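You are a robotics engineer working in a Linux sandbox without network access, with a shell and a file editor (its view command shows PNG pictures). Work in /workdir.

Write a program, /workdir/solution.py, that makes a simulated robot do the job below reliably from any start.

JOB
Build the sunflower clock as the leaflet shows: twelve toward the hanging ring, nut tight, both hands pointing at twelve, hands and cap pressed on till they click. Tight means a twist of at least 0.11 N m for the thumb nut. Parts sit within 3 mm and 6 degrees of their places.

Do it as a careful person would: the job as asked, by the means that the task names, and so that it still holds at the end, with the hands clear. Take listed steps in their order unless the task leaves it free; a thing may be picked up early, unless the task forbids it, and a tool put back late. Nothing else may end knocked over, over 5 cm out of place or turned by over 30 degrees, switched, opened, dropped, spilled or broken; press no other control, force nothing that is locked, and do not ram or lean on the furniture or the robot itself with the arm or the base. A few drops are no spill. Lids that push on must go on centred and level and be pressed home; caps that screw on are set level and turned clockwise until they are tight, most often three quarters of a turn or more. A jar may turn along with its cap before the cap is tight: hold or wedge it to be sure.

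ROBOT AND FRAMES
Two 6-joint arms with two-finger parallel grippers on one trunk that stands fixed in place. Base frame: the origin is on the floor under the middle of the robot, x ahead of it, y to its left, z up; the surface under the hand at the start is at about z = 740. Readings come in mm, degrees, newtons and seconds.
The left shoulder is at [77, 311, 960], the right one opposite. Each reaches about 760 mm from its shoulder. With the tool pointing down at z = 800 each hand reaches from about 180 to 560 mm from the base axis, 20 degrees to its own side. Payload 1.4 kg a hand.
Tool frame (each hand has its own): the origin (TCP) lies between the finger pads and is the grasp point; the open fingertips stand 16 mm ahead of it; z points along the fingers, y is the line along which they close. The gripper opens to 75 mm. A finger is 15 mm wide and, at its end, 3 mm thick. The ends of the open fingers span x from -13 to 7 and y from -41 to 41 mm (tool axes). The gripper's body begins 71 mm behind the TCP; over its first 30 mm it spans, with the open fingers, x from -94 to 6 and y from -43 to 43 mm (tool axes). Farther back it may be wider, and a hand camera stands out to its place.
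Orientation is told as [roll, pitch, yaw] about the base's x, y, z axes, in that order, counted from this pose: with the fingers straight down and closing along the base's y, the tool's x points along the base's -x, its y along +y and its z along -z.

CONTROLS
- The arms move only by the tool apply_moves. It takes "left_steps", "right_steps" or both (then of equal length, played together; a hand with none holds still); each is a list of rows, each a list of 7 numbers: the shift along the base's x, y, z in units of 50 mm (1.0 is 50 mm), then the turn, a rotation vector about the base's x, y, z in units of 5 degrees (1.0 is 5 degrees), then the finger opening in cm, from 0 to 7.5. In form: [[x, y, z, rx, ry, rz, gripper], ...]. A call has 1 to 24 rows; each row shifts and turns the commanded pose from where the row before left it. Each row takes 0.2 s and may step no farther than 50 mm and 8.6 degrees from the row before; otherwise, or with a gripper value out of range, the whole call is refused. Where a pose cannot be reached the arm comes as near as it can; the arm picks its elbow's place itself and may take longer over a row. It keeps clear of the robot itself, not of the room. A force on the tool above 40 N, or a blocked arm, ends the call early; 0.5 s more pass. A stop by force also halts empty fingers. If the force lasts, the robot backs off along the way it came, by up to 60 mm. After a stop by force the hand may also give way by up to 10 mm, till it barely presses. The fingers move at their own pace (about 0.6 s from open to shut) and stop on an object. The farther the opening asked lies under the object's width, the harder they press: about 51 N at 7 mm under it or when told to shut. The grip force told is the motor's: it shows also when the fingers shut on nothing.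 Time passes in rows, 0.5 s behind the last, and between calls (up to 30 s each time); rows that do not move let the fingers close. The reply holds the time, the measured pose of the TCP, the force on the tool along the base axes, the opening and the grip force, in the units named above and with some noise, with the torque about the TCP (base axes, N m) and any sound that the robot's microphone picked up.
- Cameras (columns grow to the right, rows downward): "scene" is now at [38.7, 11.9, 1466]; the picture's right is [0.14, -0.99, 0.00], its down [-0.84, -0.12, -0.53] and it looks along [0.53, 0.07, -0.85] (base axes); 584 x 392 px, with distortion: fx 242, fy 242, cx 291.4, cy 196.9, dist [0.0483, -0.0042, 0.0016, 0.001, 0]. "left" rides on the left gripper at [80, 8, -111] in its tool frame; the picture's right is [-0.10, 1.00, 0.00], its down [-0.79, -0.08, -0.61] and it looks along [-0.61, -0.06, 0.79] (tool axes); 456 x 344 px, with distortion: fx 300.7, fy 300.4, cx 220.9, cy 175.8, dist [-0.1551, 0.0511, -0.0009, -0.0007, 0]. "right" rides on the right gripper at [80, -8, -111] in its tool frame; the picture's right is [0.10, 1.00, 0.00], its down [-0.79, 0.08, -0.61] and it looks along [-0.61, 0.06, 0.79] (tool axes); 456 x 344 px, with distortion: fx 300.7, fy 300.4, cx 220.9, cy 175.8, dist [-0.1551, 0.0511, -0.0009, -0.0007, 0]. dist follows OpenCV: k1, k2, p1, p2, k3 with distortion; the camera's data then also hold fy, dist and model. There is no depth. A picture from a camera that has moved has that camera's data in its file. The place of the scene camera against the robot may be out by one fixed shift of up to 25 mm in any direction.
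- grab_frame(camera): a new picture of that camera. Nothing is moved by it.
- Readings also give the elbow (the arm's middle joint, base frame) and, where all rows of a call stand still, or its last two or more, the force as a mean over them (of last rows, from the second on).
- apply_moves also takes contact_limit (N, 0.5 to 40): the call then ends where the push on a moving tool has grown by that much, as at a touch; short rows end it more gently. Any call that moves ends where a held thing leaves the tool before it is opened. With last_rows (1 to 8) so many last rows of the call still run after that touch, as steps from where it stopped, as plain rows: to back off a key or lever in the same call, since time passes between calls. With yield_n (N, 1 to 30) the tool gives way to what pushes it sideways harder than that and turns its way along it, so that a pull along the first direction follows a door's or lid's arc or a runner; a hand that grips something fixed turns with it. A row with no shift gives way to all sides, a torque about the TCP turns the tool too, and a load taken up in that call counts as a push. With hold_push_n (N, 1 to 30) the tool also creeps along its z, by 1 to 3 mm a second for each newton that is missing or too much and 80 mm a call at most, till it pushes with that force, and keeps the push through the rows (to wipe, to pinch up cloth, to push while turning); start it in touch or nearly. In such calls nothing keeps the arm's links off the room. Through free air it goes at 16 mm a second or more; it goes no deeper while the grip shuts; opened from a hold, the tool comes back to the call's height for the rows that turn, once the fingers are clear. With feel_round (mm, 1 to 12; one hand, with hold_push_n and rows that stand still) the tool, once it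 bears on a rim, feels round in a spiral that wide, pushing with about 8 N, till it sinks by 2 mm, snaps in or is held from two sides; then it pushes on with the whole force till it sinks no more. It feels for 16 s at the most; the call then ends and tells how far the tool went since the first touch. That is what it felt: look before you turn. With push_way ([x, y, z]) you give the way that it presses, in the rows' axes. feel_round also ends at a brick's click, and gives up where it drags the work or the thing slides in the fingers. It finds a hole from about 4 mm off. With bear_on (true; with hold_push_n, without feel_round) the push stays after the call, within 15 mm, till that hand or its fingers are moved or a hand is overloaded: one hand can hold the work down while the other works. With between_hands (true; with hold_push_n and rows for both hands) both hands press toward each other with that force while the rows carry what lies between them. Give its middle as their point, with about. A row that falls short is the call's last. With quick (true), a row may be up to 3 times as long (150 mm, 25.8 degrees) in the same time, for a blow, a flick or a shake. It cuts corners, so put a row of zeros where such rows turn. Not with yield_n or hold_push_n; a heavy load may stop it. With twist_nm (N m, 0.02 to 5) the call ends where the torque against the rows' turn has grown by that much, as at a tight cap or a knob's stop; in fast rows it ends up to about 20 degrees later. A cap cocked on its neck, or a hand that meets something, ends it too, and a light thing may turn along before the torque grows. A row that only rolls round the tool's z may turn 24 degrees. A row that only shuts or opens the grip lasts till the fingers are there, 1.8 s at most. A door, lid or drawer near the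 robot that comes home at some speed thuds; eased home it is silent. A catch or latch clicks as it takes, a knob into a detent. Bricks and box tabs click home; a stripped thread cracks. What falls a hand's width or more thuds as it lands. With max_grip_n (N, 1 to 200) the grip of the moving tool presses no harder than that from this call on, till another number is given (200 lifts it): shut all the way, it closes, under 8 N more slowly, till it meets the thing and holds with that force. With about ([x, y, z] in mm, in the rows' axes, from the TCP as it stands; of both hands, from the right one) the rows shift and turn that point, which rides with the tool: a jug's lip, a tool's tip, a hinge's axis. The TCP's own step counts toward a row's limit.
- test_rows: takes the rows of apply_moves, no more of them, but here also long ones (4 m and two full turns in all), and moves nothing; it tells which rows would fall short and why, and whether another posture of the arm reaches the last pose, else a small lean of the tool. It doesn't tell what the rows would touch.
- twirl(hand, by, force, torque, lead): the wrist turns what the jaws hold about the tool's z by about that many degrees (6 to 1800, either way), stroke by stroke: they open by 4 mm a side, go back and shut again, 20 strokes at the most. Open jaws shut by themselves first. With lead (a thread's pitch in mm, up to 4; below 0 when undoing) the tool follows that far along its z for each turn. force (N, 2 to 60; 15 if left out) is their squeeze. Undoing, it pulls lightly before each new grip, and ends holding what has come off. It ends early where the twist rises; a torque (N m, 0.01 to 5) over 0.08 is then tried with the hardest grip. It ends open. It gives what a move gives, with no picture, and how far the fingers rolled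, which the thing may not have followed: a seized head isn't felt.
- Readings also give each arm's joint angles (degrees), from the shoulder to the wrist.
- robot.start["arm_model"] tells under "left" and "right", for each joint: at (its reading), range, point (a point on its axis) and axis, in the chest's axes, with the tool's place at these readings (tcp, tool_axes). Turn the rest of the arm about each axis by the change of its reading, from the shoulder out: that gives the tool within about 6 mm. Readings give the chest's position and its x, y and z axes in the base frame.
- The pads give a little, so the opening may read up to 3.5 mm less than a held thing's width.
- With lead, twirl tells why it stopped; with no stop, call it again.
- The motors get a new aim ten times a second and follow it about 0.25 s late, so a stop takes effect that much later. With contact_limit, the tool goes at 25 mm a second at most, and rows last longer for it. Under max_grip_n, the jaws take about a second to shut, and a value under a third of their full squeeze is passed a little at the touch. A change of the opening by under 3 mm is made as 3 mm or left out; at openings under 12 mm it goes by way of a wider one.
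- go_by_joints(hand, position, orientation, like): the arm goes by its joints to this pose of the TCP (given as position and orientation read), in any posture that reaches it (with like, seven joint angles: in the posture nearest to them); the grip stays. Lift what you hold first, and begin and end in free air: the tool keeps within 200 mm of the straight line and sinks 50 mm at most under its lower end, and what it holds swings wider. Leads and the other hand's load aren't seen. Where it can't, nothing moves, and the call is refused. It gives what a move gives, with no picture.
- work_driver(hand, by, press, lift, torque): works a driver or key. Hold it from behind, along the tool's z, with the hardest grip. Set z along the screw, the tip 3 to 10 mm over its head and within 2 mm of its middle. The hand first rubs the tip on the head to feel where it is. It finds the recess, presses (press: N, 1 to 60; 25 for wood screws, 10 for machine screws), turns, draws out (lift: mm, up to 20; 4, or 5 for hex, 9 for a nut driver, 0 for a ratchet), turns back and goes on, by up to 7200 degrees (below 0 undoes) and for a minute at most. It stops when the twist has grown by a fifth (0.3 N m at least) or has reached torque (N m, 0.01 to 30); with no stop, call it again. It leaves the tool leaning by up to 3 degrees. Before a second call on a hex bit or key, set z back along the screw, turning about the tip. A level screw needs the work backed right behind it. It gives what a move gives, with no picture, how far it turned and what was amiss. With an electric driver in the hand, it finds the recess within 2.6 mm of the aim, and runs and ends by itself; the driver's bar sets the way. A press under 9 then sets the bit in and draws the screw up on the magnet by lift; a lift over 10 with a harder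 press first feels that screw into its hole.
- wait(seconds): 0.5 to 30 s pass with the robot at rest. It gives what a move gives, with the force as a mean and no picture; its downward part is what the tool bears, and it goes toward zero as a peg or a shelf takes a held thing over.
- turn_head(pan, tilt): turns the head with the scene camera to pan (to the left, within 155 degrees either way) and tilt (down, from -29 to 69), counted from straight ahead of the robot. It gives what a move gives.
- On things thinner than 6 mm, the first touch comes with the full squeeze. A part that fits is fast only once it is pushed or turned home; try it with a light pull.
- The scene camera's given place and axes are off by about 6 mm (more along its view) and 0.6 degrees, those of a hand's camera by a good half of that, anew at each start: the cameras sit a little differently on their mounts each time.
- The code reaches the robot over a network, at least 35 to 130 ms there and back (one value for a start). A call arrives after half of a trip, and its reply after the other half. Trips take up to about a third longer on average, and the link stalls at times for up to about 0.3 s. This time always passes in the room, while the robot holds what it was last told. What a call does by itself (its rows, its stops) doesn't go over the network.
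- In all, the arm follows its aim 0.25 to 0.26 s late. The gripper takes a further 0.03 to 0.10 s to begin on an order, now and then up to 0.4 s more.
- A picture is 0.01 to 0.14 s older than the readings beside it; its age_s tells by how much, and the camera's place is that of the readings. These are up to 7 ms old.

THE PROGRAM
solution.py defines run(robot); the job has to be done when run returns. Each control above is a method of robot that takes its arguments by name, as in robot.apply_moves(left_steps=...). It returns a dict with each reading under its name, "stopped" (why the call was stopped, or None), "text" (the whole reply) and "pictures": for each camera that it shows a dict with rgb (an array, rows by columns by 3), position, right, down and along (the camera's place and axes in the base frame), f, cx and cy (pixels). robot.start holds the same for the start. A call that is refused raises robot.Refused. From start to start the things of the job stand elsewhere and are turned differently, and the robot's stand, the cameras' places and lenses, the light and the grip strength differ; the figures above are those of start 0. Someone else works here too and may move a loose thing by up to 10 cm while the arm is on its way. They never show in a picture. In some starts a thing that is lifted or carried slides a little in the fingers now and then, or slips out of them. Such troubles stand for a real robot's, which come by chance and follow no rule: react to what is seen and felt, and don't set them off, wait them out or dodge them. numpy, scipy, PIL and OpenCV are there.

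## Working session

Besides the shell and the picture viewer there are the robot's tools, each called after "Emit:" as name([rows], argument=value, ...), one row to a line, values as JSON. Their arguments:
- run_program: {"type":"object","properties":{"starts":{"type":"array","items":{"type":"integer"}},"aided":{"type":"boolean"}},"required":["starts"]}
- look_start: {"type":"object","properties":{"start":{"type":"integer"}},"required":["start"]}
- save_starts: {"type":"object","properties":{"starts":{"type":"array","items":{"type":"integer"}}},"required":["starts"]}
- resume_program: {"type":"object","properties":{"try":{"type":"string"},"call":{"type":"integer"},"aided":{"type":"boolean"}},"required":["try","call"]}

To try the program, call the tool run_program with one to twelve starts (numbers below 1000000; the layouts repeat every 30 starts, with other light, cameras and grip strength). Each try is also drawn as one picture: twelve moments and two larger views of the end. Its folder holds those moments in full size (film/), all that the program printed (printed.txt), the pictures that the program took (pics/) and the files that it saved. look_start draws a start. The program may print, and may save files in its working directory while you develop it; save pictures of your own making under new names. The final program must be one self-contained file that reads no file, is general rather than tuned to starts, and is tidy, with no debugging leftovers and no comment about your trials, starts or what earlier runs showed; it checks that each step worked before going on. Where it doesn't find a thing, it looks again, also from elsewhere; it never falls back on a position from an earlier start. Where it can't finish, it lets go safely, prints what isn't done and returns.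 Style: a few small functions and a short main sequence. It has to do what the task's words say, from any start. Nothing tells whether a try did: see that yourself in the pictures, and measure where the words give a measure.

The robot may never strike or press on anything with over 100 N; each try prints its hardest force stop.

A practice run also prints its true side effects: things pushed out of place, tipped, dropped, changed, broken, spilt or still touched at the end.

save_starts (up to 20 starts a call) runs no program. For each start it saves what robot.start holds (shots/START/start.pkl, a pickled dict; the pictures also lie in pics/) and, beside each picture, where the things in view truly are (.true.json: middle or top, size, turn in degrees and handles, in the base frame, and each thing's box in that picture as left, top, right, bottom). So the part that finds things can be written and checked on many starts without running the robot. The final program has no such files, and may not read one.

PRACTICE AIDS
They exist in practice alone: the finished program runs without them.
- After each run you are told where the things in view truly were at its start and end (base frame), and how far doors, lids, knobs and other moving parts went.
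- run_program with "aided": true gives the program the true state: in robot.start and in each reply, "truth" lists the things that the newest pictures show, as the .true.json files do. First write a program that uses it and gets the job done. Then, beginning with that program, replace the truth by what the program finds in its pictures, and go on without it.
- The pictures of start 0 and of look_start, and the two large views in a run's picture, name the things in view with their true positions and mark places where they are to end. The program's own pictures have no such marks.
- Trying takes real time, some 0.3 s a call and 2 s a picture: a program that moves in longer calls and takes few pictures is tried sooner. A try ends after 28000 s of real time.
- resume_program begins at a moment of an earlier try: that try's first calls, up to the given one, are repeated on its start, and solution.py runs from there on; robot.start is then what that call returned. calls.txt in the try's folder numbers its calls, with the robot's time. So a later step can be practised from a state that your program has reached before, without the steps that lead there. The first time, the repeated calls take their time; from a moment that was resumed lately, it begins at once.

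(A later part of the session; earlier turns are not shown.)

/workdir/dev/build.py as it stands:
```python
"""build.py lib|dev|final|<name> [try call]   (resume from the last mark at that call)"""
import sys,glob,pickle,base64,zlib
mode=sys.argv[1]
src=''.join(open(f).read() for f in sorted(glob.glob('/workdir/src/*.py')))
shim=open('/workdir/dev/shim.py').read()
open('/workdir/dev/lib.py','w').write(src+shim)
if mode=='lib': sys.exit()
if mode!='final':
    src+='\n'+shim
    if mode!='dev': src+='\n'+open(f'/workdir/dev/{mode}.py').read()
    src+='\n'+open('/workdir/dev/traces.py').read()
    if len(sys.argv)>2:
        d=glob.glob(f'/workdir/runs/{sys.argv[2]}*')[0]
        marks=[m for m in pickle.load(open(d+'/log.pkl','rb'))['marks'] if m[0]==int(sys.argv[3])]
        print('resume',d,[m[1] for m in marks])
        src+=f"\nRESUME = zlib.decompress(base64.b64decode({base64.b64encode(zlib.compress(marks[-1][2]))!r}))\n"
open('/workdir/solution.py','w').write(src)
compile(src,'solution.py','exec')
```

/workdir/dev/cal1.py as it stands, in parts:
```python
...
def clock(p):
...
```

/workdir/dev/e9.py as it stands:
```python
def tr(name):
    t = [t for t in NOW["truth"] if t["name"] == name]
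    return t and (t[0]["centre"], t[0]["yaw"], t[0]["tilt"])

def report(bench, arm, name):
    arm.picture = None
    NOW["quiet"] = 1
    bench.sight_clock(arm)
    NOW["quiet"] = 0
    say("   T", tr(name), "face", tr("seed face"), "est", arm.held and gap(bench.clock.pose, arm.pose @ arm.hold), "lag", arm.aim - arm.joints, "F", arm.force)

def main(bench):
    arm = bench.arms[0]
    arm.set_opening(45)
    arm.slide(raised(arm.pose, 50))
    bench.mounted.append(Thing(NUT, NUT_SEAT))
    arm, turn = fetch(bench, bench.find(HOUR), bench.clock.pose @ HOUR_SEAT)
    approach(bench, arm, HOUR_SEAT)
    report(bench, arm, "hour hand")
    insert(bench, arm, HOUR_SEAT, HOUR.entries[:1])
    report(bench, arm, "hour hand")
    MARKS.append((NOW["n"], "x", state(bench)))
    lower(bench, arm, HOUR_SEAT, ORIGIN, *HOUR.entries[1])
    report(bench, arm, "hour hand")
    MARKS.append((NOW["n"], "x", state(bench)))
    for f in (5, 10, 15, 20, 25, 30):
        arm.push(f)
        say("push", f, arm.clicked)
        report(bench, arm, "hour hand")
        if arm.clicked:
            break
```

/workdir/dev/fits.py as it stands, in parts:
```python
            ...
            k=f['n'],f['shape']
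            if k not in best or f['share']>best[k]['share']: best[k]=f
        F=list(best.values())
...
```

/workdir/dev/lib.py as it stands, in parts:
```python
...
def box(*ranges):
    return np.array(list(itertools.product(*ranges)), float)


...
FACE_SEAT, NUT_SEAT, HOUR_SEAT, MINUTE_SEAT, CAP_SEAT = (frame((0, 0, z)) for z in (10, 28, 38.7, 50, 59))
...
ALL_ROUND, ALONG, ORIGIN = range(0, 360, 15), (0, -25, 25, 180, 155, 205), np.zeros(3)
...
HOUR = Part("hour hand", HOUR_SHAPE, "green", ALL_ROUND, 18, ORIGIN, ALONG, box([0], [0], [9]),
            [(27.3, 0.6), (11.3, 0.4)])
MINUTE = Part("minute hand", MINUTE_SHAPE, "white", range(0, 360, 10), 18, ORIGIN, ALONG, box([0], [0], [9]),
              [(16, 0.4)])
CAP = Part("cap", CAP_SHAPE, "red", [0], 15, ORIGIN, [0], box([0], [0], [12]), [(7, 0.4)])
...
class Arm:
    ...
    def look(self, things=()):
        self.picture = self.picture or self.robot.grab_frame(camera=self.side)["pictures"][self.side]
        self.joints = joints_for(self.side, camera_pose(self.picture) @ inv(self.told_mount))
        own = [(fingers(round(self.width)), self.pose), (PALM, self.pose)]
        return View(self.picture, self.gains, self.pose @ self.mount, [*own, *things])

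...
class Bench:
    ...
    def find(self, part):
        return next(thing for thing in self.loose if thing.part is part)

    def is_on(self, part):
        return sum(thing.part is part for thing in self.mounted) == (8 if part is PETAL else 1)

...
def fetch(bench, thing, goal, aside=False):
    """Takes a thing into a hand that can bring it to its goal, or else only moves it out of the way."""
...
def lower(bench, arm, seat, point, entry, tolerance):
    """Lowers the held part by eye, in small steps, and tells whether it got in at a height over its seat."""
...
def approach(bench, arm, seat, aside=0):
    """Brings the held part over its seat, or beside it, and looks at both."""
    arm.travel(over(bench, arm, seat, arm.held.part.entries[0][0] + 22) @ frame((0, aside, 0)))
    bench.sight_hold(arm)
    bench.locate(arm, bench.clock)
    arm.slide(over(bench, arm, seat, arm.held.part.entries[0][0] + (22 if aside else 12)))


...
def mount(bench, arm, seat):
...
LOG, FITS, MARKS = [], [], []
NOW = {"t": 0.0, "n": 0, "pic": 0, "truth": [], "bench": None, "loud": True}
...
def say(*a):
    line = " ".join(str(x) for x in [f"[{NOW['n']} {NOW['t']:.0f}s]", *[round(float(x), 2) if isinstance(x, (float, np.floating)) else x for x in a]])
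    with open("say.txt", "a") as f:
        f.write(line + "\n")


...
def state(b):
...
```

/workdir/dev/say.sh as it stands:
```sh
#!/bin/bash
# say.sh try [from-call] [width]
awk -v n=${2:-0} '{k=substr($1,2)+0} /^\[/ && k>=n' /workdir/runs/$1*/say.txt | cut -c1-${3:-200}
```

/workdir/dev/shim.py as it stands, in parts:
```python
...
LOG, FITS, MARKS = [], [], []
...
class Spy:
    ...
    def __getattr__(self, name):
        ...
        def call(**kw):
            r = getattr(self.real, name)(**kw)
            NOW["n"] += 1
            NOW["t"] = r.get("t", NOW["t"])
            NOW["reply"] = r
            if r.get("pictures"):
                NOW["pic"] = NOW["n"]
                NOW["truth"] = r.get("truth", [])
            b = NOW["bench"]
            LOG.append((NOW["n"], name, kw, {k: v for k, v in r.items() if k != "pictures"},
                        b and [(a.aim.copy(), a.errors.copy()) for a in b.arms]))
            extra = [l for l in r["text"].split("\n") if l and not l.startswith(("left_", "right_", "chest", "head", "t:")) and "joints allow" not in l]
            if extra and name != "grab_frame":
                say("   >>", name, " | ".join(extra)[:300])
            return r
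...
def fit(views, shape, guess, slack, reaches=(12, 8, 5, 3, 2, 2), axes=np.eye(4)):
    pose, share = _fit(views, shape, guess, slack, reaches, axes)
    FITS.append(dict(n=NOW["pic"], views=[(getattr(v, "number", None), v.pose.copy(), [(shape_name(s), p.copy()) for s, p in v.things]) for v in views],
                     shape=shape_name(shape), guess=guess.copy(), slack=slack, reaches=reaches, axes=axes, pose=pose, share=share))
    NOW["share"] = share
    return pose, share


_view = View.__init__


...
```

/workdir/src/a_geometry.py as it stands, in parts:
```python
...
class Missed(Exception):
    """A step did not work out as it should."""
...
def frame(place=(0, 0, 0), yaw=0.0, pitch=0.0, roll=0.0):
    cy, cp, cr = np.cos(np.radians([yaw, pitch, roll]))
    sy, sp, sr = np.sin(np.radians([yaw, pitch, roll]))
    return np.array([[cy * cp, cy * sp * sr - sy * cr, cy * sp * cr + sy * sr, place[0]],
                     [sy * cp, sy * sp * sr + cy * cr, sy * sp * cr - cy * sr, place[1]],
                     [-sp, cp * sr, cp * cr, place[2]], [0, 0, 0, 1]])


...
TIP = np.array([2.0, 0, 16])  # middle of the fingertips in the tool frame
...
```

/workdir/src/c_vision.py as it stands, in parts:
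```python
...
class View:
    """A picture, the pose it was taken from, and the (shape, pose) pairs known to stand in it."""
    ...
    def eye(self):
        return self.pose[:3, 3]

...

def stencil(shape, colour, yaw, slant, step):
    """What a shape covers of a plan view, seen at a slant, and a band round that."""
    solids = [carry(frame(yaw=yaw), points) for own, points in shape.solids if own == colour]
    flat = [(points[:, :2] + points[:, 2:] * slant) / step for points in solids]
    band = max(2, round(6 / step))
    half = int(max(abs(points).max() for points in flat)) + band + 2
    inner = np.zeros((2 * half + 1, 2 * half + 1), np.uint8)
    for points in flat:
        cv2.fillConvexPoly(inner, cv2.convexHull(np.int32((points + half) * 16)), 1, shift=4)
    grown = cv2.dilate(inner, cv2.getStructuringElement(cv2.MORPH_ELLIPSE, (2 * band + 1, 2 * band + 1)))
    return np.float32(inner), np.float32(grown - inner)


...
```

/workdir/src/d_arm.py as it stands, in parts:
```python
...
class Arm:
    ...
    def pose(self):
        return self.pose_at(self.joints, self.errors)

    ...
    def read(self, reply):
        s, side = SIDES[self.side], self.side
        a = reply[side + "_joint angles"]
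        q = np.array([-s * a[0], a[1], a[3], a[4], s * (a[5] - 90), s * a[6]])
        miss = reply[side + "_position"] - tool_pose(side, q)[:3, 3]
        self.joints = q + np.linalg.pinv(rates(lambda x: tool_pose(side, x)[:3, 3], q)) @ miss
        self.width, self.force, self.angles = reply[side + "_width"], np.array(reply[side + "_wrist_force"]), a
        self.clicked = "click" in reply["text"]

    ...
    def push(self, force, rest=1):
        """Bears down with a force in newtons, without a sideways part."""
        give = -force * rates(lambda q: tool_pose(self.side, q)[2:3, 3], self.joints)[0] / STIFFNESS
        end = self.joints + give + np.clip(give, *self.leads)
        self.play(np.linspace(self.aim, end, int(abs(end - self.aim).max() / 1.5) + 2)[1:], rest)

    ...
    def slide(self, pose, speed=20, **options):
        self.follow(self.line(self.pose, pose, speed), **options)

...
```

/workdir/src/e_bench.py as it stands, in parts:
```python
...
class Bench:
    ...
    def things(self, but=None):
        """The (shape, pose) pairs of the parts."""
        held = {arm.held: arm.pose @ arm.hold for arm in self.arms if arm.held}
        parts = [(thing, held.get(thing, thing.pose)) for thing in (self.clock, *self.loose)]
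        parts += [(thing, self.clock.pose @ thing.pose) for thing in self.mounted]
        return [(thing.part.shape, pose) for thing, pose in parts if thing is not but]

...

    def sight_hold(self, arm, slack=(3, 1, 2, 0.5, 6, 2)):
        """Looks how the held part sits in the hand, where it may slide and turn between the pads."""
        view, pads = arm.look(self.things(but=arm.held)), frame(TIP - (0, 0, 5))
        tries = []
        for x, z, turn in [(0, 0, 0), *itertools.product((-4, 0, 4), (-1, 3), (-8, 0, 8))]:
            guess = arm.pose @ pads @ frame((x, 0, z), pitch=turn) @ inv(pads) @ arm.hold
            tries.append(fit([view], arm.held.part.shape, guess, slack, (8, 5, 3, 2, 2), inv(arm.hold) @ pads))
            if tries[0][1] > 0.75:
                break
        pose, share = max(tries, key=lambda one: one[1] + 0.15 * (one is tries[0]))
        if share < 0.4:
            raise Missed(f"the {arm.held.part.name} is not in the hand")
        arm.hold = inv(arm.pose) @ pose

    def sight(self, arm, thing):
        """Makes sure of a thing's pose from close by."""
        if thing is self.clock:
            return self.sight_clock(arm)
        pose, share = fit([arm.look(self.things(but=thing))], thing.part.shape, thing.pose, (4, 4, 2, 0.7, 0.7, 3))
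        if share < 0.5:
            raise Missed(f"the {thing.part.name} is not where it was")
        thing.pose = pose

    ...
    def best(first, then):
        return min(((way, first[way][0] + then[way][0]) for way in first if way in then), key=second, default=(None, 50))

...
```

Emit:
resume_program(try="024_start0", call=484, aided=true)

```text
start 0: the program ran to its end; ended at 629 s after 69 calls; force stops 0; side effects: sc hour is still touched; picture: runs/027_start0/film.png
truly, at the start (base frame, mm): clock back middle [546.0, 107.0, 794.0], turned -90.0 degrees; wooden petal middle [350.0, 313.0, 751.0], turned 137.0 degrees; wooden petal middle [330.0, 401.0, 750.0], turned 1.0 degrees; wooden petal middle [565.0, 330.0, 754.0], turned 90.0 degrees; wooden petal middle [640.0, 330.0, 754.0], turned 90.0 degrees; wooden petal middle [447.0, -310.0, 754.0], turned -60.0 degrees; wooden petal middle [409.0, -93.0, 754.0], turned 107.0 degrees; wooden petal middle [561.0, 504.0, 754.0], turned -82.0 degrees; wooden petal middle [688.0, 460.0, 754.0], turned -3.0 degrees; seed face middle [608.0, -134.0, 758.0], turned -90.0 degrees; thumb nut middle [485.0, 437.0, 753.0], turned -90.0 degrees; hour hand middle [438.0, -228.0, 753.0], turned -90.0 degrees; minute hand middle [558.0, -254.0, 753.0], turned -90.0 degrees; end cap middle [434.0, 357.0, 755.0], turned 126.0 degrees; sunflower clock parts board middle [534.0, 107.0, 744.0], turned -90.0 degrees; sponge middle [485.0, -555.0, 896.0]
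truly, at the end (base frame, mm): clock back middle [471.0, 29.0, 794.0], turned -127.0 degrees; wooden petal middle [349.0, 313.0, 751.0], turned 137.0 degrees; wooden petal middle [329.0, 401.0, 750.0], turned 1.0 degrees; wooden petal middle [565.0, 331.0, 754.0], turned 90.0 degrees; wooden petal middle [640.0, 330.0, 754.0], turned 90.0 degrees; wooden petal middle [388.0, -6.0, 778.0], turned -150.0 degrees; wooden petal middle [439.0, -44.0, 778.0], turned -106.0 degrees; wooden petal middle [561.0, 505.0, 754.0], turned -82.0 degrees; wooden petal middle [689.0, 460.0, 754.0], turned -3.0 degrees; seed face middle [461.0, 37.0, 791.0], turned -127.0 degrees; thumb nut middle [462.0, 36.0, 805.0], turned 6.0 degrees; hour hand middle [477.0, 38.0, 817.0], turned -82.0 degrees; end cap middle [434.0, 357.0, 755.0], turned 126.0 degrees; sunflower clock parts board middle [534.0, 107.0, 744.0], turned -90.0 degrees; sunflower clock leaflet middle [825.0, 117.0, 873.0], turned -89.0 degrees
py", line 1460, in run
    main(restore(RESUME, robot) if RESUME else Bench(robot))
    ~~~~^^^^^^^^^^^^^^^^^^^^^^^^^^^^^^^^^^^^^^^^^^^^^^^^^^^^
  File "solution.py", line 1422, in main
    arm.push(f)
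    ~~~~~~~~^^^
  File "solution.py", line 623, in push
    self.play(np.linspace(self.aim, end, int(abs(end - self.aim).max() / 1.5) + 2)[1:], rest)
    ~~~~~~~~~^^^^^^^^^^^^^^^^^^^^^^^^^^^^^^^^^^^^^^^^^^^^^^^^^^^^^^^^^^^^^^^^^^^^^^^^^^^^^^^^
  File "solution.py", line 570, in play
    raise Missed(f"the {self.side} arm was stopped: {reply['stopped']}")
<run_path>.Missed: the right arm was stopped: stopped in row 3 (right hand): the arm was blocked; the commanded pose is now the measured one

calls 553 sim 629.0 real 103 cpu 5
```

```bash
cd /workdir && bash dev/say.sh 027 0 230
```

```text
[486 576s] fetch  hour hand[ 425.7 -227.8  748.4    1.2] [462.4  33.5 812.3   8. ]
[491 586s]   located hour hand[ 421.1 -226.7  746.8    0.4] tilt 0.27 true [438.0, -228.0, 753.0] -90.0 tilt 0
[491 586s]   -> set R tool[ 417.4 -228.5  764.    25.3] lean 22 to[462.4  33.5 812.3   8. ]
[491 586s] lift  hour hand[ 421.1 -226.7  746.8    0.4] R [ 417.4 -228.5  764.  -154.7]
[493 588s]   sight hour hand[ 421.  -226.2  746.2    0.2] 0.99
[494 589s]      edge [ -0.84   1.29 -17.79] 0.0 z -21.49 sh 0.99 lag [ 0.2  0.8 -0.1 -0.4  0.7 -0.8] F [-1.5  0.1  2.3]
[495 590s]      edge [1.03 1.3  0.  ] 0.0 z -21.14 sh 0.99 lag [ 0.   0.9 -0.  -0.8  1.  -0.8] F [-2.2  0.2  1.8]
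[496 591s]      edge [ 0.13  1.45 -0.1 ] 0.0 z -20.82 sh 0.99 lag [ 0.   0.9 -0.  -0.4  0.9 -0.8] F [-1.8 -0.1  1.7]
[497 592s]      edge [-1.56 -0.55 -0.41] 0.0 z -21.06 sh 0.99 lag [-0.   0.9  0.   0.6 -0.4 -0.8] F [-1.7 -0.2  1. ]
[498 593s]      edge [-0.   -0.   -8.18] 0.0 z -25.15 sh 0.99 lag [ 0.   1.6 -0.1 -1.3 -0.4 -0.7] F [-2.9 -0.6  6.6]
[499 594s]   picked at [ 1.7 -1.7  1.4] w 15.5 F [-2.7 -0.8  5.8]
[500 594s]   hold [ 3.7 -0.1 17.1] d [ 0.7 -2.3 -0.2 -0.6 -0.   1.3] share 0.98 at [ 421.4 -228.7  745.9    1.4] tilt 0.5 true [438.0, -228.0, 754.0] -89.0 tilt 0
[501 596s] approach  R [ 0.   0.  38.7  0. ]
[504 600s]   hold [ 3.6 -0.2 17.3] d [ 0.1  0.  -0.2 -0.1  0.1  0.2] share 0.96 at [461.7  36.  862.7   8.6] tilt 2.54 true [474.0, 37.0, 870.0] -82.0 tilt 3
[504 600s]   clock [463.6  36.8 771.8   8.1] d [ 1.9  3.3 -1.8  0.1 -0.3  0.1] tilt 0.1 share 0.94 true [471.0, 29.0, 794.0] -127.0 tilt 0
[504 600s]   errors [-0.2  0.7  0.5  9.6  2.4  2.6 -0.5 -0.7  1.1] clock [463.6  37.  772.1   8.1] tilt 0.07
[504 600s]   located clock back[463.6  37.  772.1   8.1] tilt 0.07 true [471.0, 29.0, 794.0] -127.0 tilt 0
[506 601s]    T ([476.0, 38.0, 857.0], -82.0, 3) face ([461.0, 37.0, 791.0], -127.0, 1) est [-0.6 -0.5 78.8  1.2 -1.5  0.1] lag [-0.   1.6 -1.6 -0.7 -0.8 -1. ] F [-5.1 -5.4 -1. ]
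[506 601s] insert  R [ 0.   0.  38.7  0. ] ((27.30 0.60))
[507 603s]      edge [ 0.68  0.48 -7.66] -0.0 z 71.73 sh 0.95 lag [-0.1  1.4  0.5 -0.8 -0.7 -0.6] F [-0.6 -1.2  1.6]
[509 604s]      edge [-1.17 -0.61 -3.86] 0.0 z 69.57 sh 0.95 lag [-0.   1.6  0.4  0.5  0.5 -0.6] F [-1.9 -1.5  1.7]
[511 605s]      edge [-0.95  0.1  -2.57] 0.0 z 68.44 sh 0.96 lag [-0.1  1.8  0.4  0.5  0.9 -0.6] F [-0.2 -0.5  1.9]
[513 606s]      edge [-0.67  0.18 -2.01] 0.0 z 63.9 sh 0.92 lag [ 0.   1.6  0.2  0.4  1.  -0.6] F [-1.7 -1.5  1.4]
[515 607s]      edge [0.57 1.35 0.  ] 0.0 z 63.72 sh 0.95 lag [-0.   1.5  0.5 -1.1  1.  -0.6] F [-1.5 -0.9  1.3]
[517 608s]      edge [1.07 0.32 0.  ] 0.0 z 63.84 sh 0.91 lag [ 0.   1.5  0.4 -1.1 -0.4 -0.6] F [-2.  -2.9  1.8]
[519 609s]      edge [ 0.06 -0.8   0.  ] 0.0 z 63.69 sh 0.93 lag [-0.   1.5  0.4  0.4 -0.7 -0.6] F [-1.8 -1.7  1.7]
[521 610s]      edge [ 0.04 -0.71  0.  ] 0.0 z 63.7 sh 0.96 lag [ 0.   1.5  0.4  0.5 -0.9 -0.6] F [-1.  -0.4  1.2]
[523 612s]      edge [ 0.1 -0.6  0. ] 0.0 z 62.07 sh 0.97 lag [-0.   1.3  0.4  0.5 -0.8 -0.6] F [-1.8 -1.9  1.8]
[524 612s]   lower -> True
[525 612s]    T ([476.0, 38.0, 841.0], -83.0, 2) face ([461.0, 37.0, 791.0], -127.0, 1) est [-0.  -0.2 63.   0.8 -0.7 -0.1] lag [ 0.   1.5  0.   0.8 -0.9 -0.5] F [-1.8 -1.9  1.8]
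[526 613s]      edge [ 0.    0.18 -7.81] 0.0 z 53.67 sh 0.95 lag [-0.   1.3  0.2 -0.7  0.6 -0.6] F [-2.2 -2.5  0.1]
[528 614s]      edge [ 0.38  0.6  -2.86] 0.0 z 52.05 sh 0.93 lag [-0.   1.4  0.4 -1.   0.8 -0.6] F [-3.  -1.6  2.1]
[530 615s]      edge [ 0.06  0.12 -2.  ] 0.0 z 52.49 sh 0.94 lag [-0.   1.6  0.5 -0.6  0.8 -0.6] F [ 0.  -0.3  2.1]
[532 616s]      edge [-1.75 -1.3  -2.19] 0.0 z 48.65 sh 0.94 lag [ 0.   1.5  0.4  0.6  0.7 -0.6] F [-1.  -0.9  0.7]
[534 618s]      edge [-0.87 -0.68  0.  ] 0.0 z 48.54 sh 0.94 lag [-0.   1.5  0.4  0.8  0.7 -0.5] F [0.5 0.8 1.4]
[536 619s]      edge [-0.68 -0.6   0.  ] 0.0 z 47.84 sh 0.93 lag [-0.1  1.4  0.3  1.   0.7 -0.5] F [0.8 0.8 3.4]
[538 620s]      edge [-0.11 -0.09 -2.  ] 0.0 z 47.53 sh 0.96 lag [ 0.1  1.7  0.4 -0.9  0.7 -0.6] F [-0.6 -0.8  3. ]
[540 621s]      edge [-0.18 -0.09 -2.  ] 0.0 z 45.09 sh 0.94 lag [ 0.   1.6  0.5 -0.7  0.7 -0.6] F [-0.9 -0.9  2.4]
[541 621s]   lower -> True
[542 621s]    T ([477.0, 39.0, 824.0], -83.0, 1) face ([461.0, 37.0, 791.0], -127.0, 1) est [ 0.6  0.5 46.4  0.5 -0.  -0.1] lag [ 0.   1.8  0.  -0.5  0.7 -0.6] F [-0.9 -0.9  2.4]
[543 622s] push 5 False
[544 622s]    T ([477.0, 38.0, 818.0], -83.0, 1) face ([461.0, 37.0, 791.0], -127.0, 1) est [ 0.3  0.1 40.4  0.4 -0.  -0.2] lag [-0.1  2.5  1.2  3.   0.   0.3] F [3.7 3.9 8.6]
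[545 624s] push 10 False
[546 624s]    T ([477.0, 38.0, 818.0], -83.0, 1) face ([461.0, 37.0, 791.0], -127.0, 1) est [ 0.4  0.1 40.2  0.5 -0.2 -0.2] lag [-0.1  4.9  2.4  4.1 -0.   0.4] F [ 3.   3.1 14.8]
[547 625s]    >> apply_moves heard: snap
[547 625s] push 15 False
[548 625s]    T ([477.0, 38.0, 817.0], -82.0, 1) face ([461.0, 37.0, 791.0], -127.0, 1) est [ 0.7  0.1 39.4  0.6 -0.3 -0.2] lag [-0.1  6.5  3.9  5.2  0.   0.6] F [ 1.2  0.9 18.4]
[549 626s] push 20 False
[550 626s]    T ([477.0, 38.0, 817.0], -82.0, 1) face ([461.0, 37.0, 791.0], -127.0, 1) est [ 0.8  0.1 39.3  0.6 -0.4 -0.2] lag [-0.1  8.4  4.9  6.4 -0.   0.8] F [-0.8  1.2 23.9]
[551 628s] push 25 False
[552 628s]    T ([477.0, 38.0, 817.0], -82.0, 1) face ([461.0, 37.0, 791.0], -127.0, 1) est [ 0.8  0.2 39.2  0.8 -0.8 -0.2] lag [-0.2 10.   5.8  8.3 -0.   1. ] F [ 1.9  1.6 28.8]
[553 629s]    >> apply_moves stops so far: 1 | stopped in row 3 (right hand): the arm was blocked; the commanded pose is now the measured one
[553 629s] Traceback (most recent call last):
```

```bash
cd /workdir
sed -i 's/self.clicked = "click" in reply\["text"\]/self.clicked = "snap" in reply["text"] or "click" in reply["text"]/' src/d_arm.py
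python - <<'E'
s=open('/workdir/dev/e9.py').read()
s=s[:s.index('def main')]+'''def main(bench):
    arm = bench.arms[1]
    if arm.held and arm.held.part is HOUR:
        report(bench, arm, "hour hand")
        c = frame(bench.clock.pose[:3, 3])
        start = arm.pose
        for a in (-15, -30, -45):
            arm.slide(c @ frame(yaw=a) @ inv(c) @ start, learn=False)
            report(bench, arm, "hour hand")
        say(mount(bench, arm, HOUR_SEAT))
    for part, seat, name in ((MINUTE, MINUTE_SEAT, "minute hand"), (CAP, CAP_SEAT, "end cap")):
        if bench.is_on(part):
            continue
        arm, turn = fetch(bench, bench.find(part), bench.clock.pose @ seat)
        seat = seat @ turn
        approach(bench, arm, seat)
        report(bench, arm, name)
        MARKS.append((NOW["n"], "x", state(bench)))
        lower(bench, arm, seat, ORIGIN, *part.entries[0])
        report(bench, arm, name)
        MARKS.append((NOW["n"], "x", state(bench)))
        for f in (3, 6, 9, 12, 15, 18, 21, 24):
            arm.push(f)
            say("push", f, arm.clicked)
            report(bench, arm, name)
            if arm.clicked:
                break
        arm.push(0)
        mount(bench, arm, seat)
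'''
open('/workdir/dev/e10.py','w').write(s)
E
python dev/build.py e10 027 553
```

```text
resume /workdir/runs/027_start0 ['end']
```

Emit:
resume_program(try="027_start0", call=553, aided=true)

```text
start 0: the program ran to its end; ended at 647 s after 15 calls; force stops 0; side effects: none; picture: runs/028_start0/film.png
truly, at the start (base frame, mm): clock back middle [546.0, 107.0, 794.0], turned -90.0 degrees; wooden petal middle [350.0, 313.0, 751.0], turned 137.0 degrees; wooden petal middle [330.0, 401.0, 750.0], turned 1.0 degrees; wooden petal middle [565.0, 330.0, 754.0], turned 90.0 degrees; wooden petal middle [640.0, 330.0, 754.0], turned 90.0 degrees; wooden petal middle [447.0, -310.0, 754.0], turned -60.0 degrees; wooden petal middle [409.0, -93.0, 754.0], turned 107.0 degrees; wooden petal middle [561.0, 504.0, 754.0], turned -82.0 degrees; wooden petal middle [688.0, 460.0, 754.0], turned -3.0 degrees; seed face middle [608.0, -134.0, 758.0], turned -90.0 degrees; thumb nut middle [485.0, 437.0, 753.0], turned -90.0 degrees; hour hand middle [438.0, -228.0, 753.0], turned -90.0 degrees; minute hand middle [558.0, -254.0, 753.0], turned -90.0 degrees; end cap middle [434.0, 357.0, 755.0], turned 126.0 degrees; sunflower clock parts board middle [534.0, 107.0, 744.0], turned -90.0 degrees; sponge middle [485.0, -555.0, 896.0]
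truly, at the end (base frame, mm): clock back middle [485.0, 18.0, 794.0], turned -165.0 degrees; wooden petal middle [349.0, 313.0, 751.0], turned 137.0 degrees; wooden petal middle [329.0, 401.0, 750.0], turned 1.0 degrees; wooden petal middle [565.0, 331.0, 754.0], turned 90.0 degrees; wooden petal middle [640.0, 330.0, 754.0], turned 90.0 degrees; wooden petal middle [397.0, 41.0, 778.0], turned 172.0 degrees; wooden petal middle [414.0, -21.0, 778.0], turned -144.0 degrees; wooden petal middle [561.0, 505.0, 754.0], turned -82.0 degrees; wooden petal middle [689.0, 460.0, 754.0], turned -3.0 degrees; seed face middle [482.0, 30.0, 791.0], turned -165.0 degrees; thumb nut middle [481.0, 30.0, 805.0], turned -31.0 degrees; hour hand middle [495.0, 22.0, 817.0], turned -120.0 degrees; minute hand middle [558.0, -253.0, 753.0], turned -90.0 degrees; end cap middle [434.0, 357.0, 755.0], turned 126.0 degrees; sunflower clock parts board middle [534.0, 107.0, 744.0], turned -90.0 degrees
ine 1351, in g
    r = f(*a, **k)
  File "solution.py", line 1088, in fetch
    lift(bench, thing, step.arm, step.tool)
    ~~~~^^^^^^^^^^^^^^^^^^^^^^^^^^^^^^^^^^^
  File "solution.py", line 1351, in g
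    r = f(*a, **k)
  File "solution.py", line 1052, in lift
    pick(bench, thing, arm, tool)
    ~~~~^^^^^^^^^^^^^^^^^^^^^^^^^
  File "solution.py", line 1351, in g
    r = f(*a, **k)
  File "solution.py", line 1032, in pick
    bench.sight(arm, thing)
    ~~~~~~~~~~~^^^^^^^^^^^^
  File "solution.py", line 1351, in g
    r = f(*a, **k)
  File "solution.py", line 870, in sight
    raise Missed(f"the {thing.part.name} is not where it was")
<run_path>.Missed: the minute hand is not where it was

calls 568 sim 646.7 real 37 cpu 3
```

```bash
cd /workdir && bash dev/say.sh 028 0 230
```

```text
[554 629s]    T ([477.0, 38.0, 817.0], -82.0, 1) face ([461.0, 37.0, 791.0], -127.0, 1) est [ 0.9  0.3 39.   1.1 -1.1 -0.2] lag [ 0.   0.5 -0.4  0.3 -0.1 -0.1] F [-2.6 -3.1  3.3]
[555 631s]    >> apply_moves stops so far: 1
[556 631s]    T ([480.0, 39.0, 817.0], -91.0, 2) face ([465.0, 40.0, 791.0], -134.0, 1) est [ 1.2  0.3 39.   1.9 -1.6 -4.7] lag [ 0.3  1.4 -1.2  2.2 -2.2 -3.8] F [-4.5 -7.   3.5]
[557 633s]    >> apply_moves stops so far: 1
[558 633s]    T ([492.0, 31.0, 817.0], -107.0, 2) face ([477.0, 37.0, 791.0], -150.0, 1) est [ 1.4  0.4 38.9  3.4 -3.3 -5.8] lag [ 0.9  1.7 -2.3  5.3 -1.  -3.5] F [-2.5 -5.9  2.2]
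[559 636s]    >> apply_moves stops so far: 1
[560 636s]    T ([495.0, 21.0, 817.0], -121.0, 2) face ([482.0, 30.0, 791.0], -165.0, 1) est [ 1.3  0.3 39.   4.1 -3.6 -6.5] lag [ 1.4  2.3 -3.5  6.4 -0.  -3.7] F [-0.8 -6.9  2.6]
[560 636s] mount  R [ 0.   0.  38.7  0. ]
[561 637s]    >> apply_moves stops so far: 1
[562 639s]    >> apply_moves stops so far: 1
[563 639s]   clock [482.2  33.9 775.5 -29.1] d [ 5.  -0.9  4.9 -0.1 -0.8 -0.1] tilt 0.19 share 0.91 true [485.0, 18.0, 794.0] -165.0 tilt 0
[563 639s]   -> ([ 0.1 -0.   1.  -0.3  0.2 -0.1] 0.97)
[563 639s] (array([ 0.1, -0. ,  1. , -0.3,  0.2, -0.1]), 0.971830985915493)
[563 639s] fetch  minute hand[ 543.9 -253.9  749.1    0.6] [482.   33.9 825.5 -29.1]
[564 644s]    >> apply_moves stops so far: 1
[565 644s]    >> go_by_joints stops so far: 1
[566 644s]   located minute hand[ 533.5 -254.7  747.7    0.6] tilt 0.44 true [558.0, -253.0, 753.0] -90.0 tilt 0
[566 644s]   -> set R tool[ 527.  -257.8  764.5   25.5] lean 34 to[482.   33.9 825.5 -29.1]
[566 644s] lift  minute hand[ 533.5 -254.7  747.7    0.6] R [ 527.  -257.8  764.5 -154.5]
[567 647s]    >> apply_moves stops so far: 1
[568 647s]   MISSED in sight the minute hand is not where it was
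[568 647s] Traceback (most recent call last):
```

```bash
cd /workdir && python dev/fits.py 028 563 566 568 s=2 cols=2; sed -i 's/ and "joints allow" not in l\]/ and "joints allow" not in l and "stops so far" not in l]/' dev/shim.py
```

```text
4
```

View /tmp/a.png

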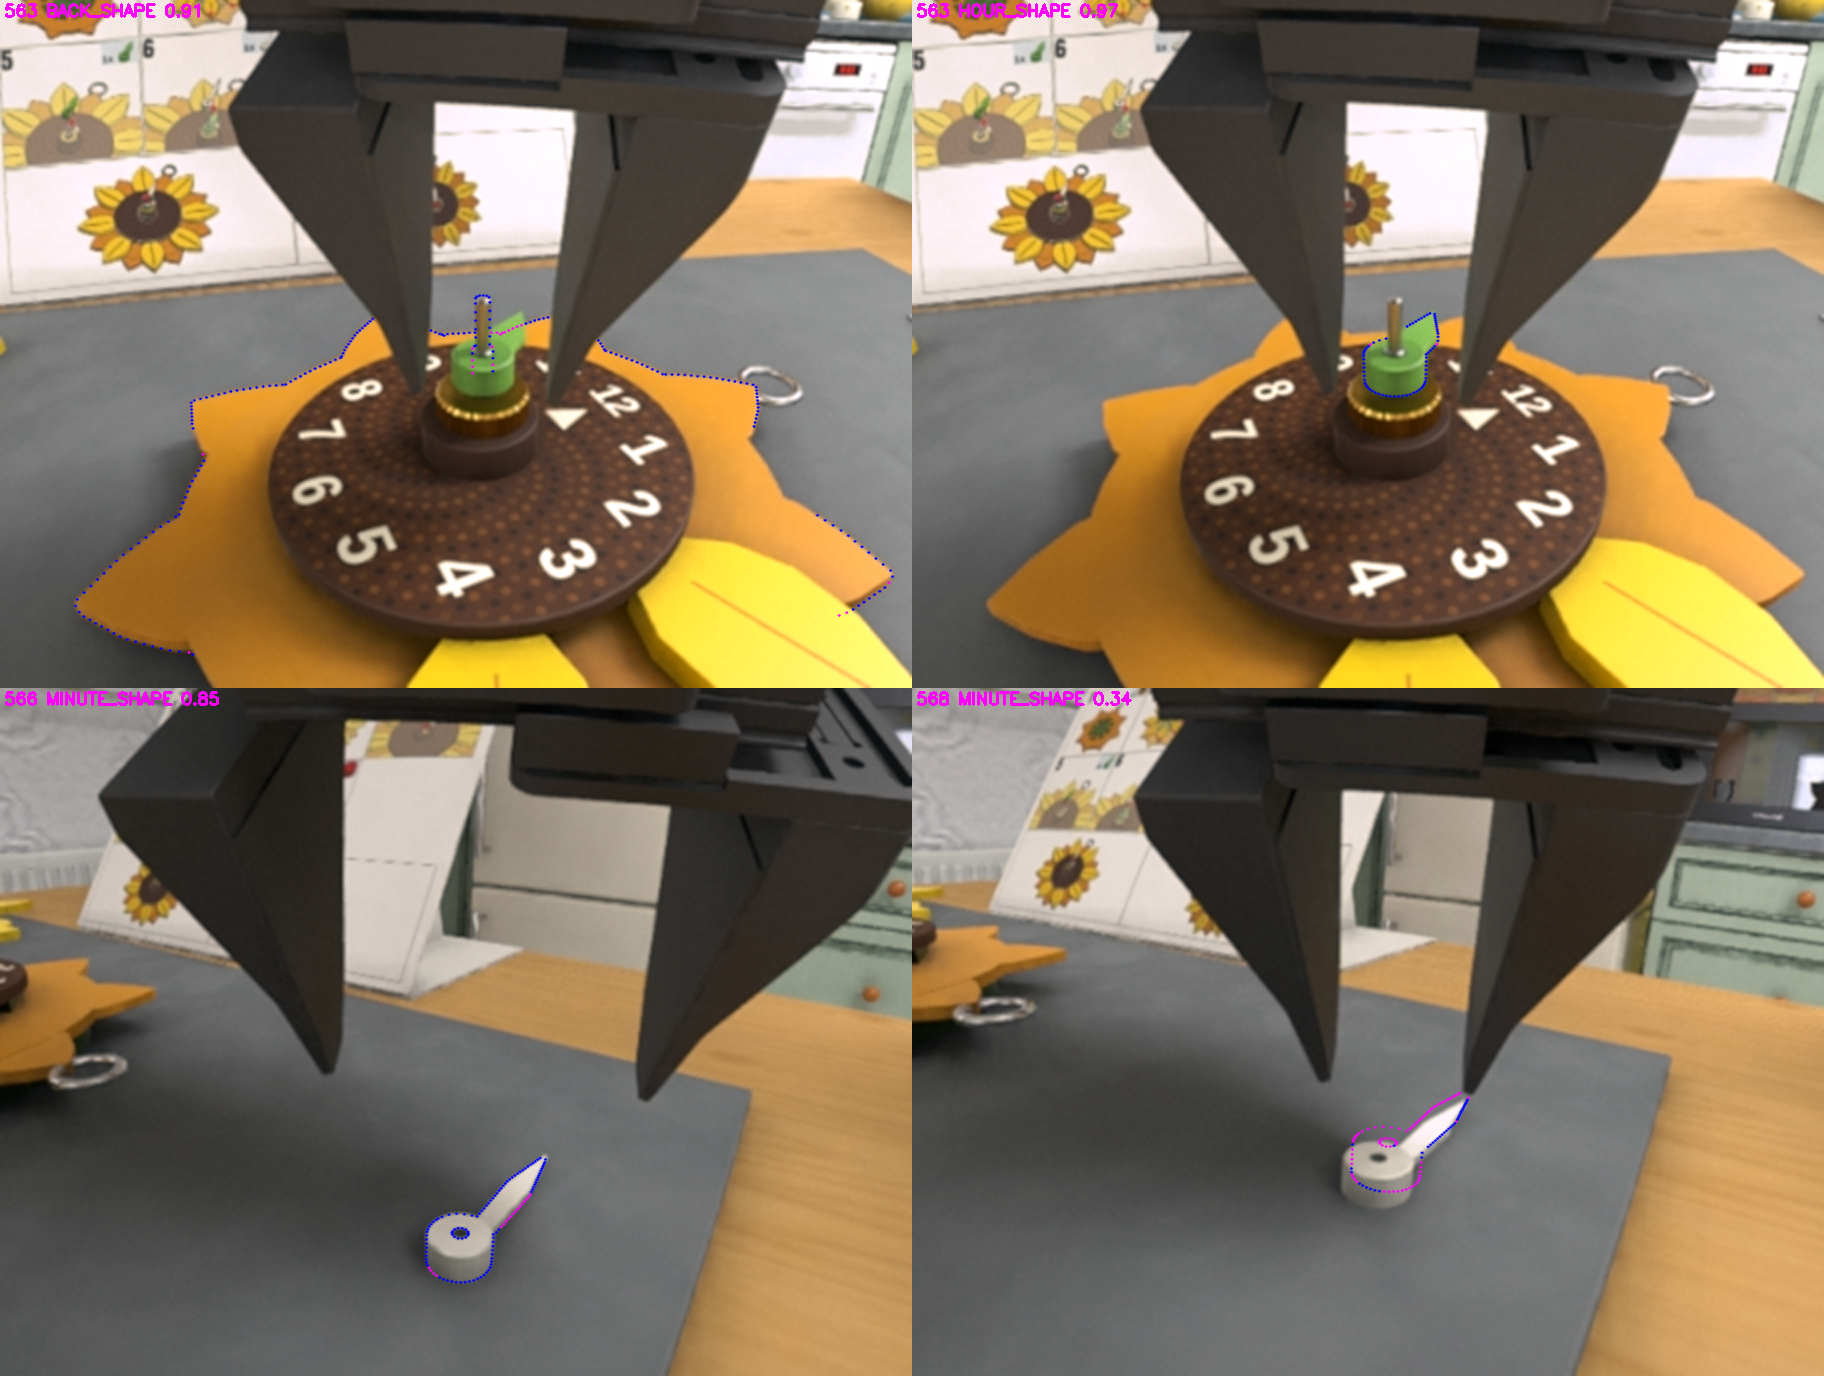

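```bash
cd /workdir && python - <<'E'
p='src/c_vision.py';s=open(p).read()
s=s.replace('''def stencil(''','''def fit_round(view, shape, guess, slack, axes=np.eye(4)):
    """A close fit at the guess or, if that agrees clearly less, the best of some looser fits round it."""
    pose, share = fit([view], shape, guess, slack, (4, 3, 2, 2), axes)
    if share > 0.8:
        return pose, share
    starts = [frame(view.pose[:3, :2] @ shift) @ guess for shift in box((-4, 0, 4), (-4, 0, 4))]
    other = max((fit([view], shape, start, slack, (10, 6, 4, 2, 2), axes) for start in starts), key=second)
    return other if other[1] > share + 0.12 else (pose, share)


def stencil(''')
open(p,'w').write(s)
p='src/e_bench.py';s=open(p).read()
old=s[s.index('    def sight_hold'):s.index('    def sight(self')]
new='''    def sight_hold(self, arm, slack=(1, 0.5, 1, 0.5, 1, 1)):
        """Looks how the held part sits in the hand, where it may slide and turn between the pads."""
        pose, share = fit_round(arm.look(self.things(but=arm.held)), arm.held.part.shape, arm.pose @ arm.hold, slack,
                                inv(arm.hold) @ frame(TIP - (0, 0, 5)))
        if share < 0.4:
            raise Missed(f"the {arm.held.part.name} is not in the hand")
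        arm.hold = inv(arm.pose) @ pose

'''
s=s.replace(old,new)
s=s.replace("pose, share = fit([arm.look(self.things(but=thing))], thing.part.shape, thing.pose, (4, 4, 2, 0.7, 0.7, 3))","pose, share = fit_round(arm.look(self.things(but=thing)), thing.part.shape, thing.pose, (4, 4, 2, 0.7, 0.7, 3))")
open(p,'w').write(s)
p='dev/shim.py';s=open(p).read()
s=s.replace('''_view = View.__init__
''','''_fit_round = fit_round


def fit_round(*a, **k):
    r = _fit_round(*a, **k)
    NOW["share"] = r[1]
    FITS.append({**next(f for f in FITS[::-1] if f["pose"] is r[0]), "chosen": 1})
    return r


_view = View.__init__
''')
open(p,'w').write(s)
p='dev/fits.py';s=open(p).read()
s=s.replace("if k not in best or f['share']>best[k]['share']: best[k]=f","if k not in best or f['share']>best[k]['share'] or 'chosen' in f: best[k]=f")
open(p,'w').write(s)
E
python dev/build.py e10 028 563
```

```text
resume /workdir/runs/028_start0 ['fetch']
```

Emit:
resume_program(try="028_start0", call=563, aided=true)

```text
start 0: the program ran to its end; ended at 651 s after 10 calls; force stops 0; side effects: sc minute is still touched; picture: runs/029_start0/film.png
truly, at the start (base frame, mm): clock back middle [546.0, 107.0, 794.0], turned -90.0 degrees; wooden petal middle [350.0, 313.0, 751.0], turned 137.0 degrees; wooden petal middle [330.0, 401.0, 750.0], turned 1.0 degrees; wooden petal middle [565.0, 330.0, 754.0], turned 90.0 degrees; wooden petal middle [640.0, 330.0, 754.0], turned 90.0 degrees; wooden petal middle [447.0, -310.0, 754.0], turned -60.0 degrees; wooden petal middle [409.0, -93.0, 754.0], turned 107.0 degrees; wooden petal middle [561.0, 504.0, 754.0], turned -82.0 degrees; wooden petal middle [688.0, 460.0, 754.0], turned -3.0 degrees; seed face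 middle [608.0, -134.0, 758.0], turned -90.0 degrees; thumb nut middle [485.0, 437.0, 753.0], turned -90.0 degrees; hour hand middle [438.0, -228.0, 753.0], turned -90.0 degrees; minute hand middle [558.0, -254.0, 753.0], turned -90.0 degrees; end cap middle [434.0, 357.0, 755.0], turned 126.0 degrees; sunflower clock parts board middle [534.0, 107.0, 744.0], turned -90.0 degrees; sponge middle [485.0, -555.0, 896.0]
truly, at the end (base frame, mm): clock back middle [485.0, 18.0, 794.0], turned -165.0 degrees; wooden petal middle [349.0, 313.0, 751.0], turned 137.0 degrees; wooden petal middle [329.0, 401.0, 750.0], turned 1.0 degrees; wooden petal middle [565.0, 331.0, 754.0], turned 90.0 degrees; wooden petal middle [640.0, 330.0, 754.0], turned 90.0 degrees; wooden petal middle [397.0, 41.0, 778.0], turned 172.0 degrees; wooden petal middle [414.0, -21.0, 778.0], turned -144.0 degrees; wooden petal middle [561.0, 505.0, 754.0], turned -82.0 degrees; wooden petal middle [689.0, 460.0, 754.0], turned -3.0 degrees; seed face middle [482.0, 30.0, 791.0], turned -165.0 degrees; thumb nut middle [481.0, 30.0, 805.0], turned -31.0 degrees; hour hand middle [495.0, 22.0, 817.0], turned -120.0 degrees; minute hand middle [559.0, -253.0, 754.0], turned -88.0 degrees; end cap middle [434.0, 357.0, 755.0], turned 126.0 degrees; sunflower clock parts board middle [534.0, 107.0, 744.0], turned -90.0 degrees
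clock.pose @ seat)
                ~~~~~^^^^^^^^^^^^^^^^^^^^^^^^^^^^^^^^^^^^^^^^^^^^^^^^^^
  File "solution.py", line 1355, in g
    r = f(*a, **k)
  File "solution.py", line 1092, in fetch
    lift(bench, thing, step.arm, step.tool)
    ~~~~^^^^^^^^^^^^^^^^^^^^^^^^^^^^^^^^^^^
  File "solution.py", line 1355, in g
    r = f(*a, **k)
  File "solution.py", line 1061, in lift
    bench.sight_hold(arm, (3, 3, 0.5, 0.5, 1, 10))
    ~~~~~~~~~~~~~~~~^^^^^^^^^^^^^^^^^^^^^^^^^^^^^^
  File "solution.py", line 1355, in g
    r = f(*a, **k)
  File "solution.py", line 865, in sight_hold
    raise Missed(f"the {arm.held.part.name} is not in the hand")
<run_path>.Missed: the minute hand is not in the hand

calls 573 sim 650.8 real 14 cpu 2
```

```bash
cd /workdir && bash dev/say.sh 029 0 230
```

```text
[563 639s] fetch  minute hand[ 543.9 -253.9  749.1    0.6] [482.   33.9 825.5 -29.1]
[566 644s]   located minute hand[ 534.  -254.5  747.3    1. ] tilt 0.56 true [558.0, -253.0, 753.0] -90.0 tilt 0
[566 644s]   -> set R tool[ 527.6 -257.7  764.1   25.8] lean 34 to[482.   33.9 825.5 -29.1]
[566 644s] lift  minute hand[ 534.  -254.5  747.3    1. ] R [ 527.6 -257.7  764.1 -154.2]
[568 647s]   sight minute hand[ 531.8 -252.8  745.3    1.4] 0.86
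[569 648s]      edge [ -3.75   1.73 -22.49] 0.0 z -17.5 sh 0.86 lag [-0.1  1.3 -0.  -0.8  1.  -0.7] F [-0.3 -0.6  2.8]
[570 649s]      edge [-1.52 -0.28 -3.82] 0.0 z -20.84 sh 0.86 lag [-0.1  1.3  0.  -0.9 -0.4 -0.6] F [-1.2 -0.1  2.6]
[571 650s]      edge [-0.   -0.   -8.48] 0.0 z -25.91 sh 0.86 lag [ 0.   1.6 -0.1 -1.1 -0.4 -0.7] F [-2.6  0.   4.5]
[572 651s]   picked at [2.5 0.3 1.8] w 15.5 F [-1.7 -0.1  4.1]
[573 651s]   MISSED in sight_hold the minute hand is not in the hand
[573 651s] Traceback (most recent call last):
```

```bash
cd /workdir && python dev/fits.py 029 573 s=4 crop=250 cols=5 all=1
```

```text
11
```

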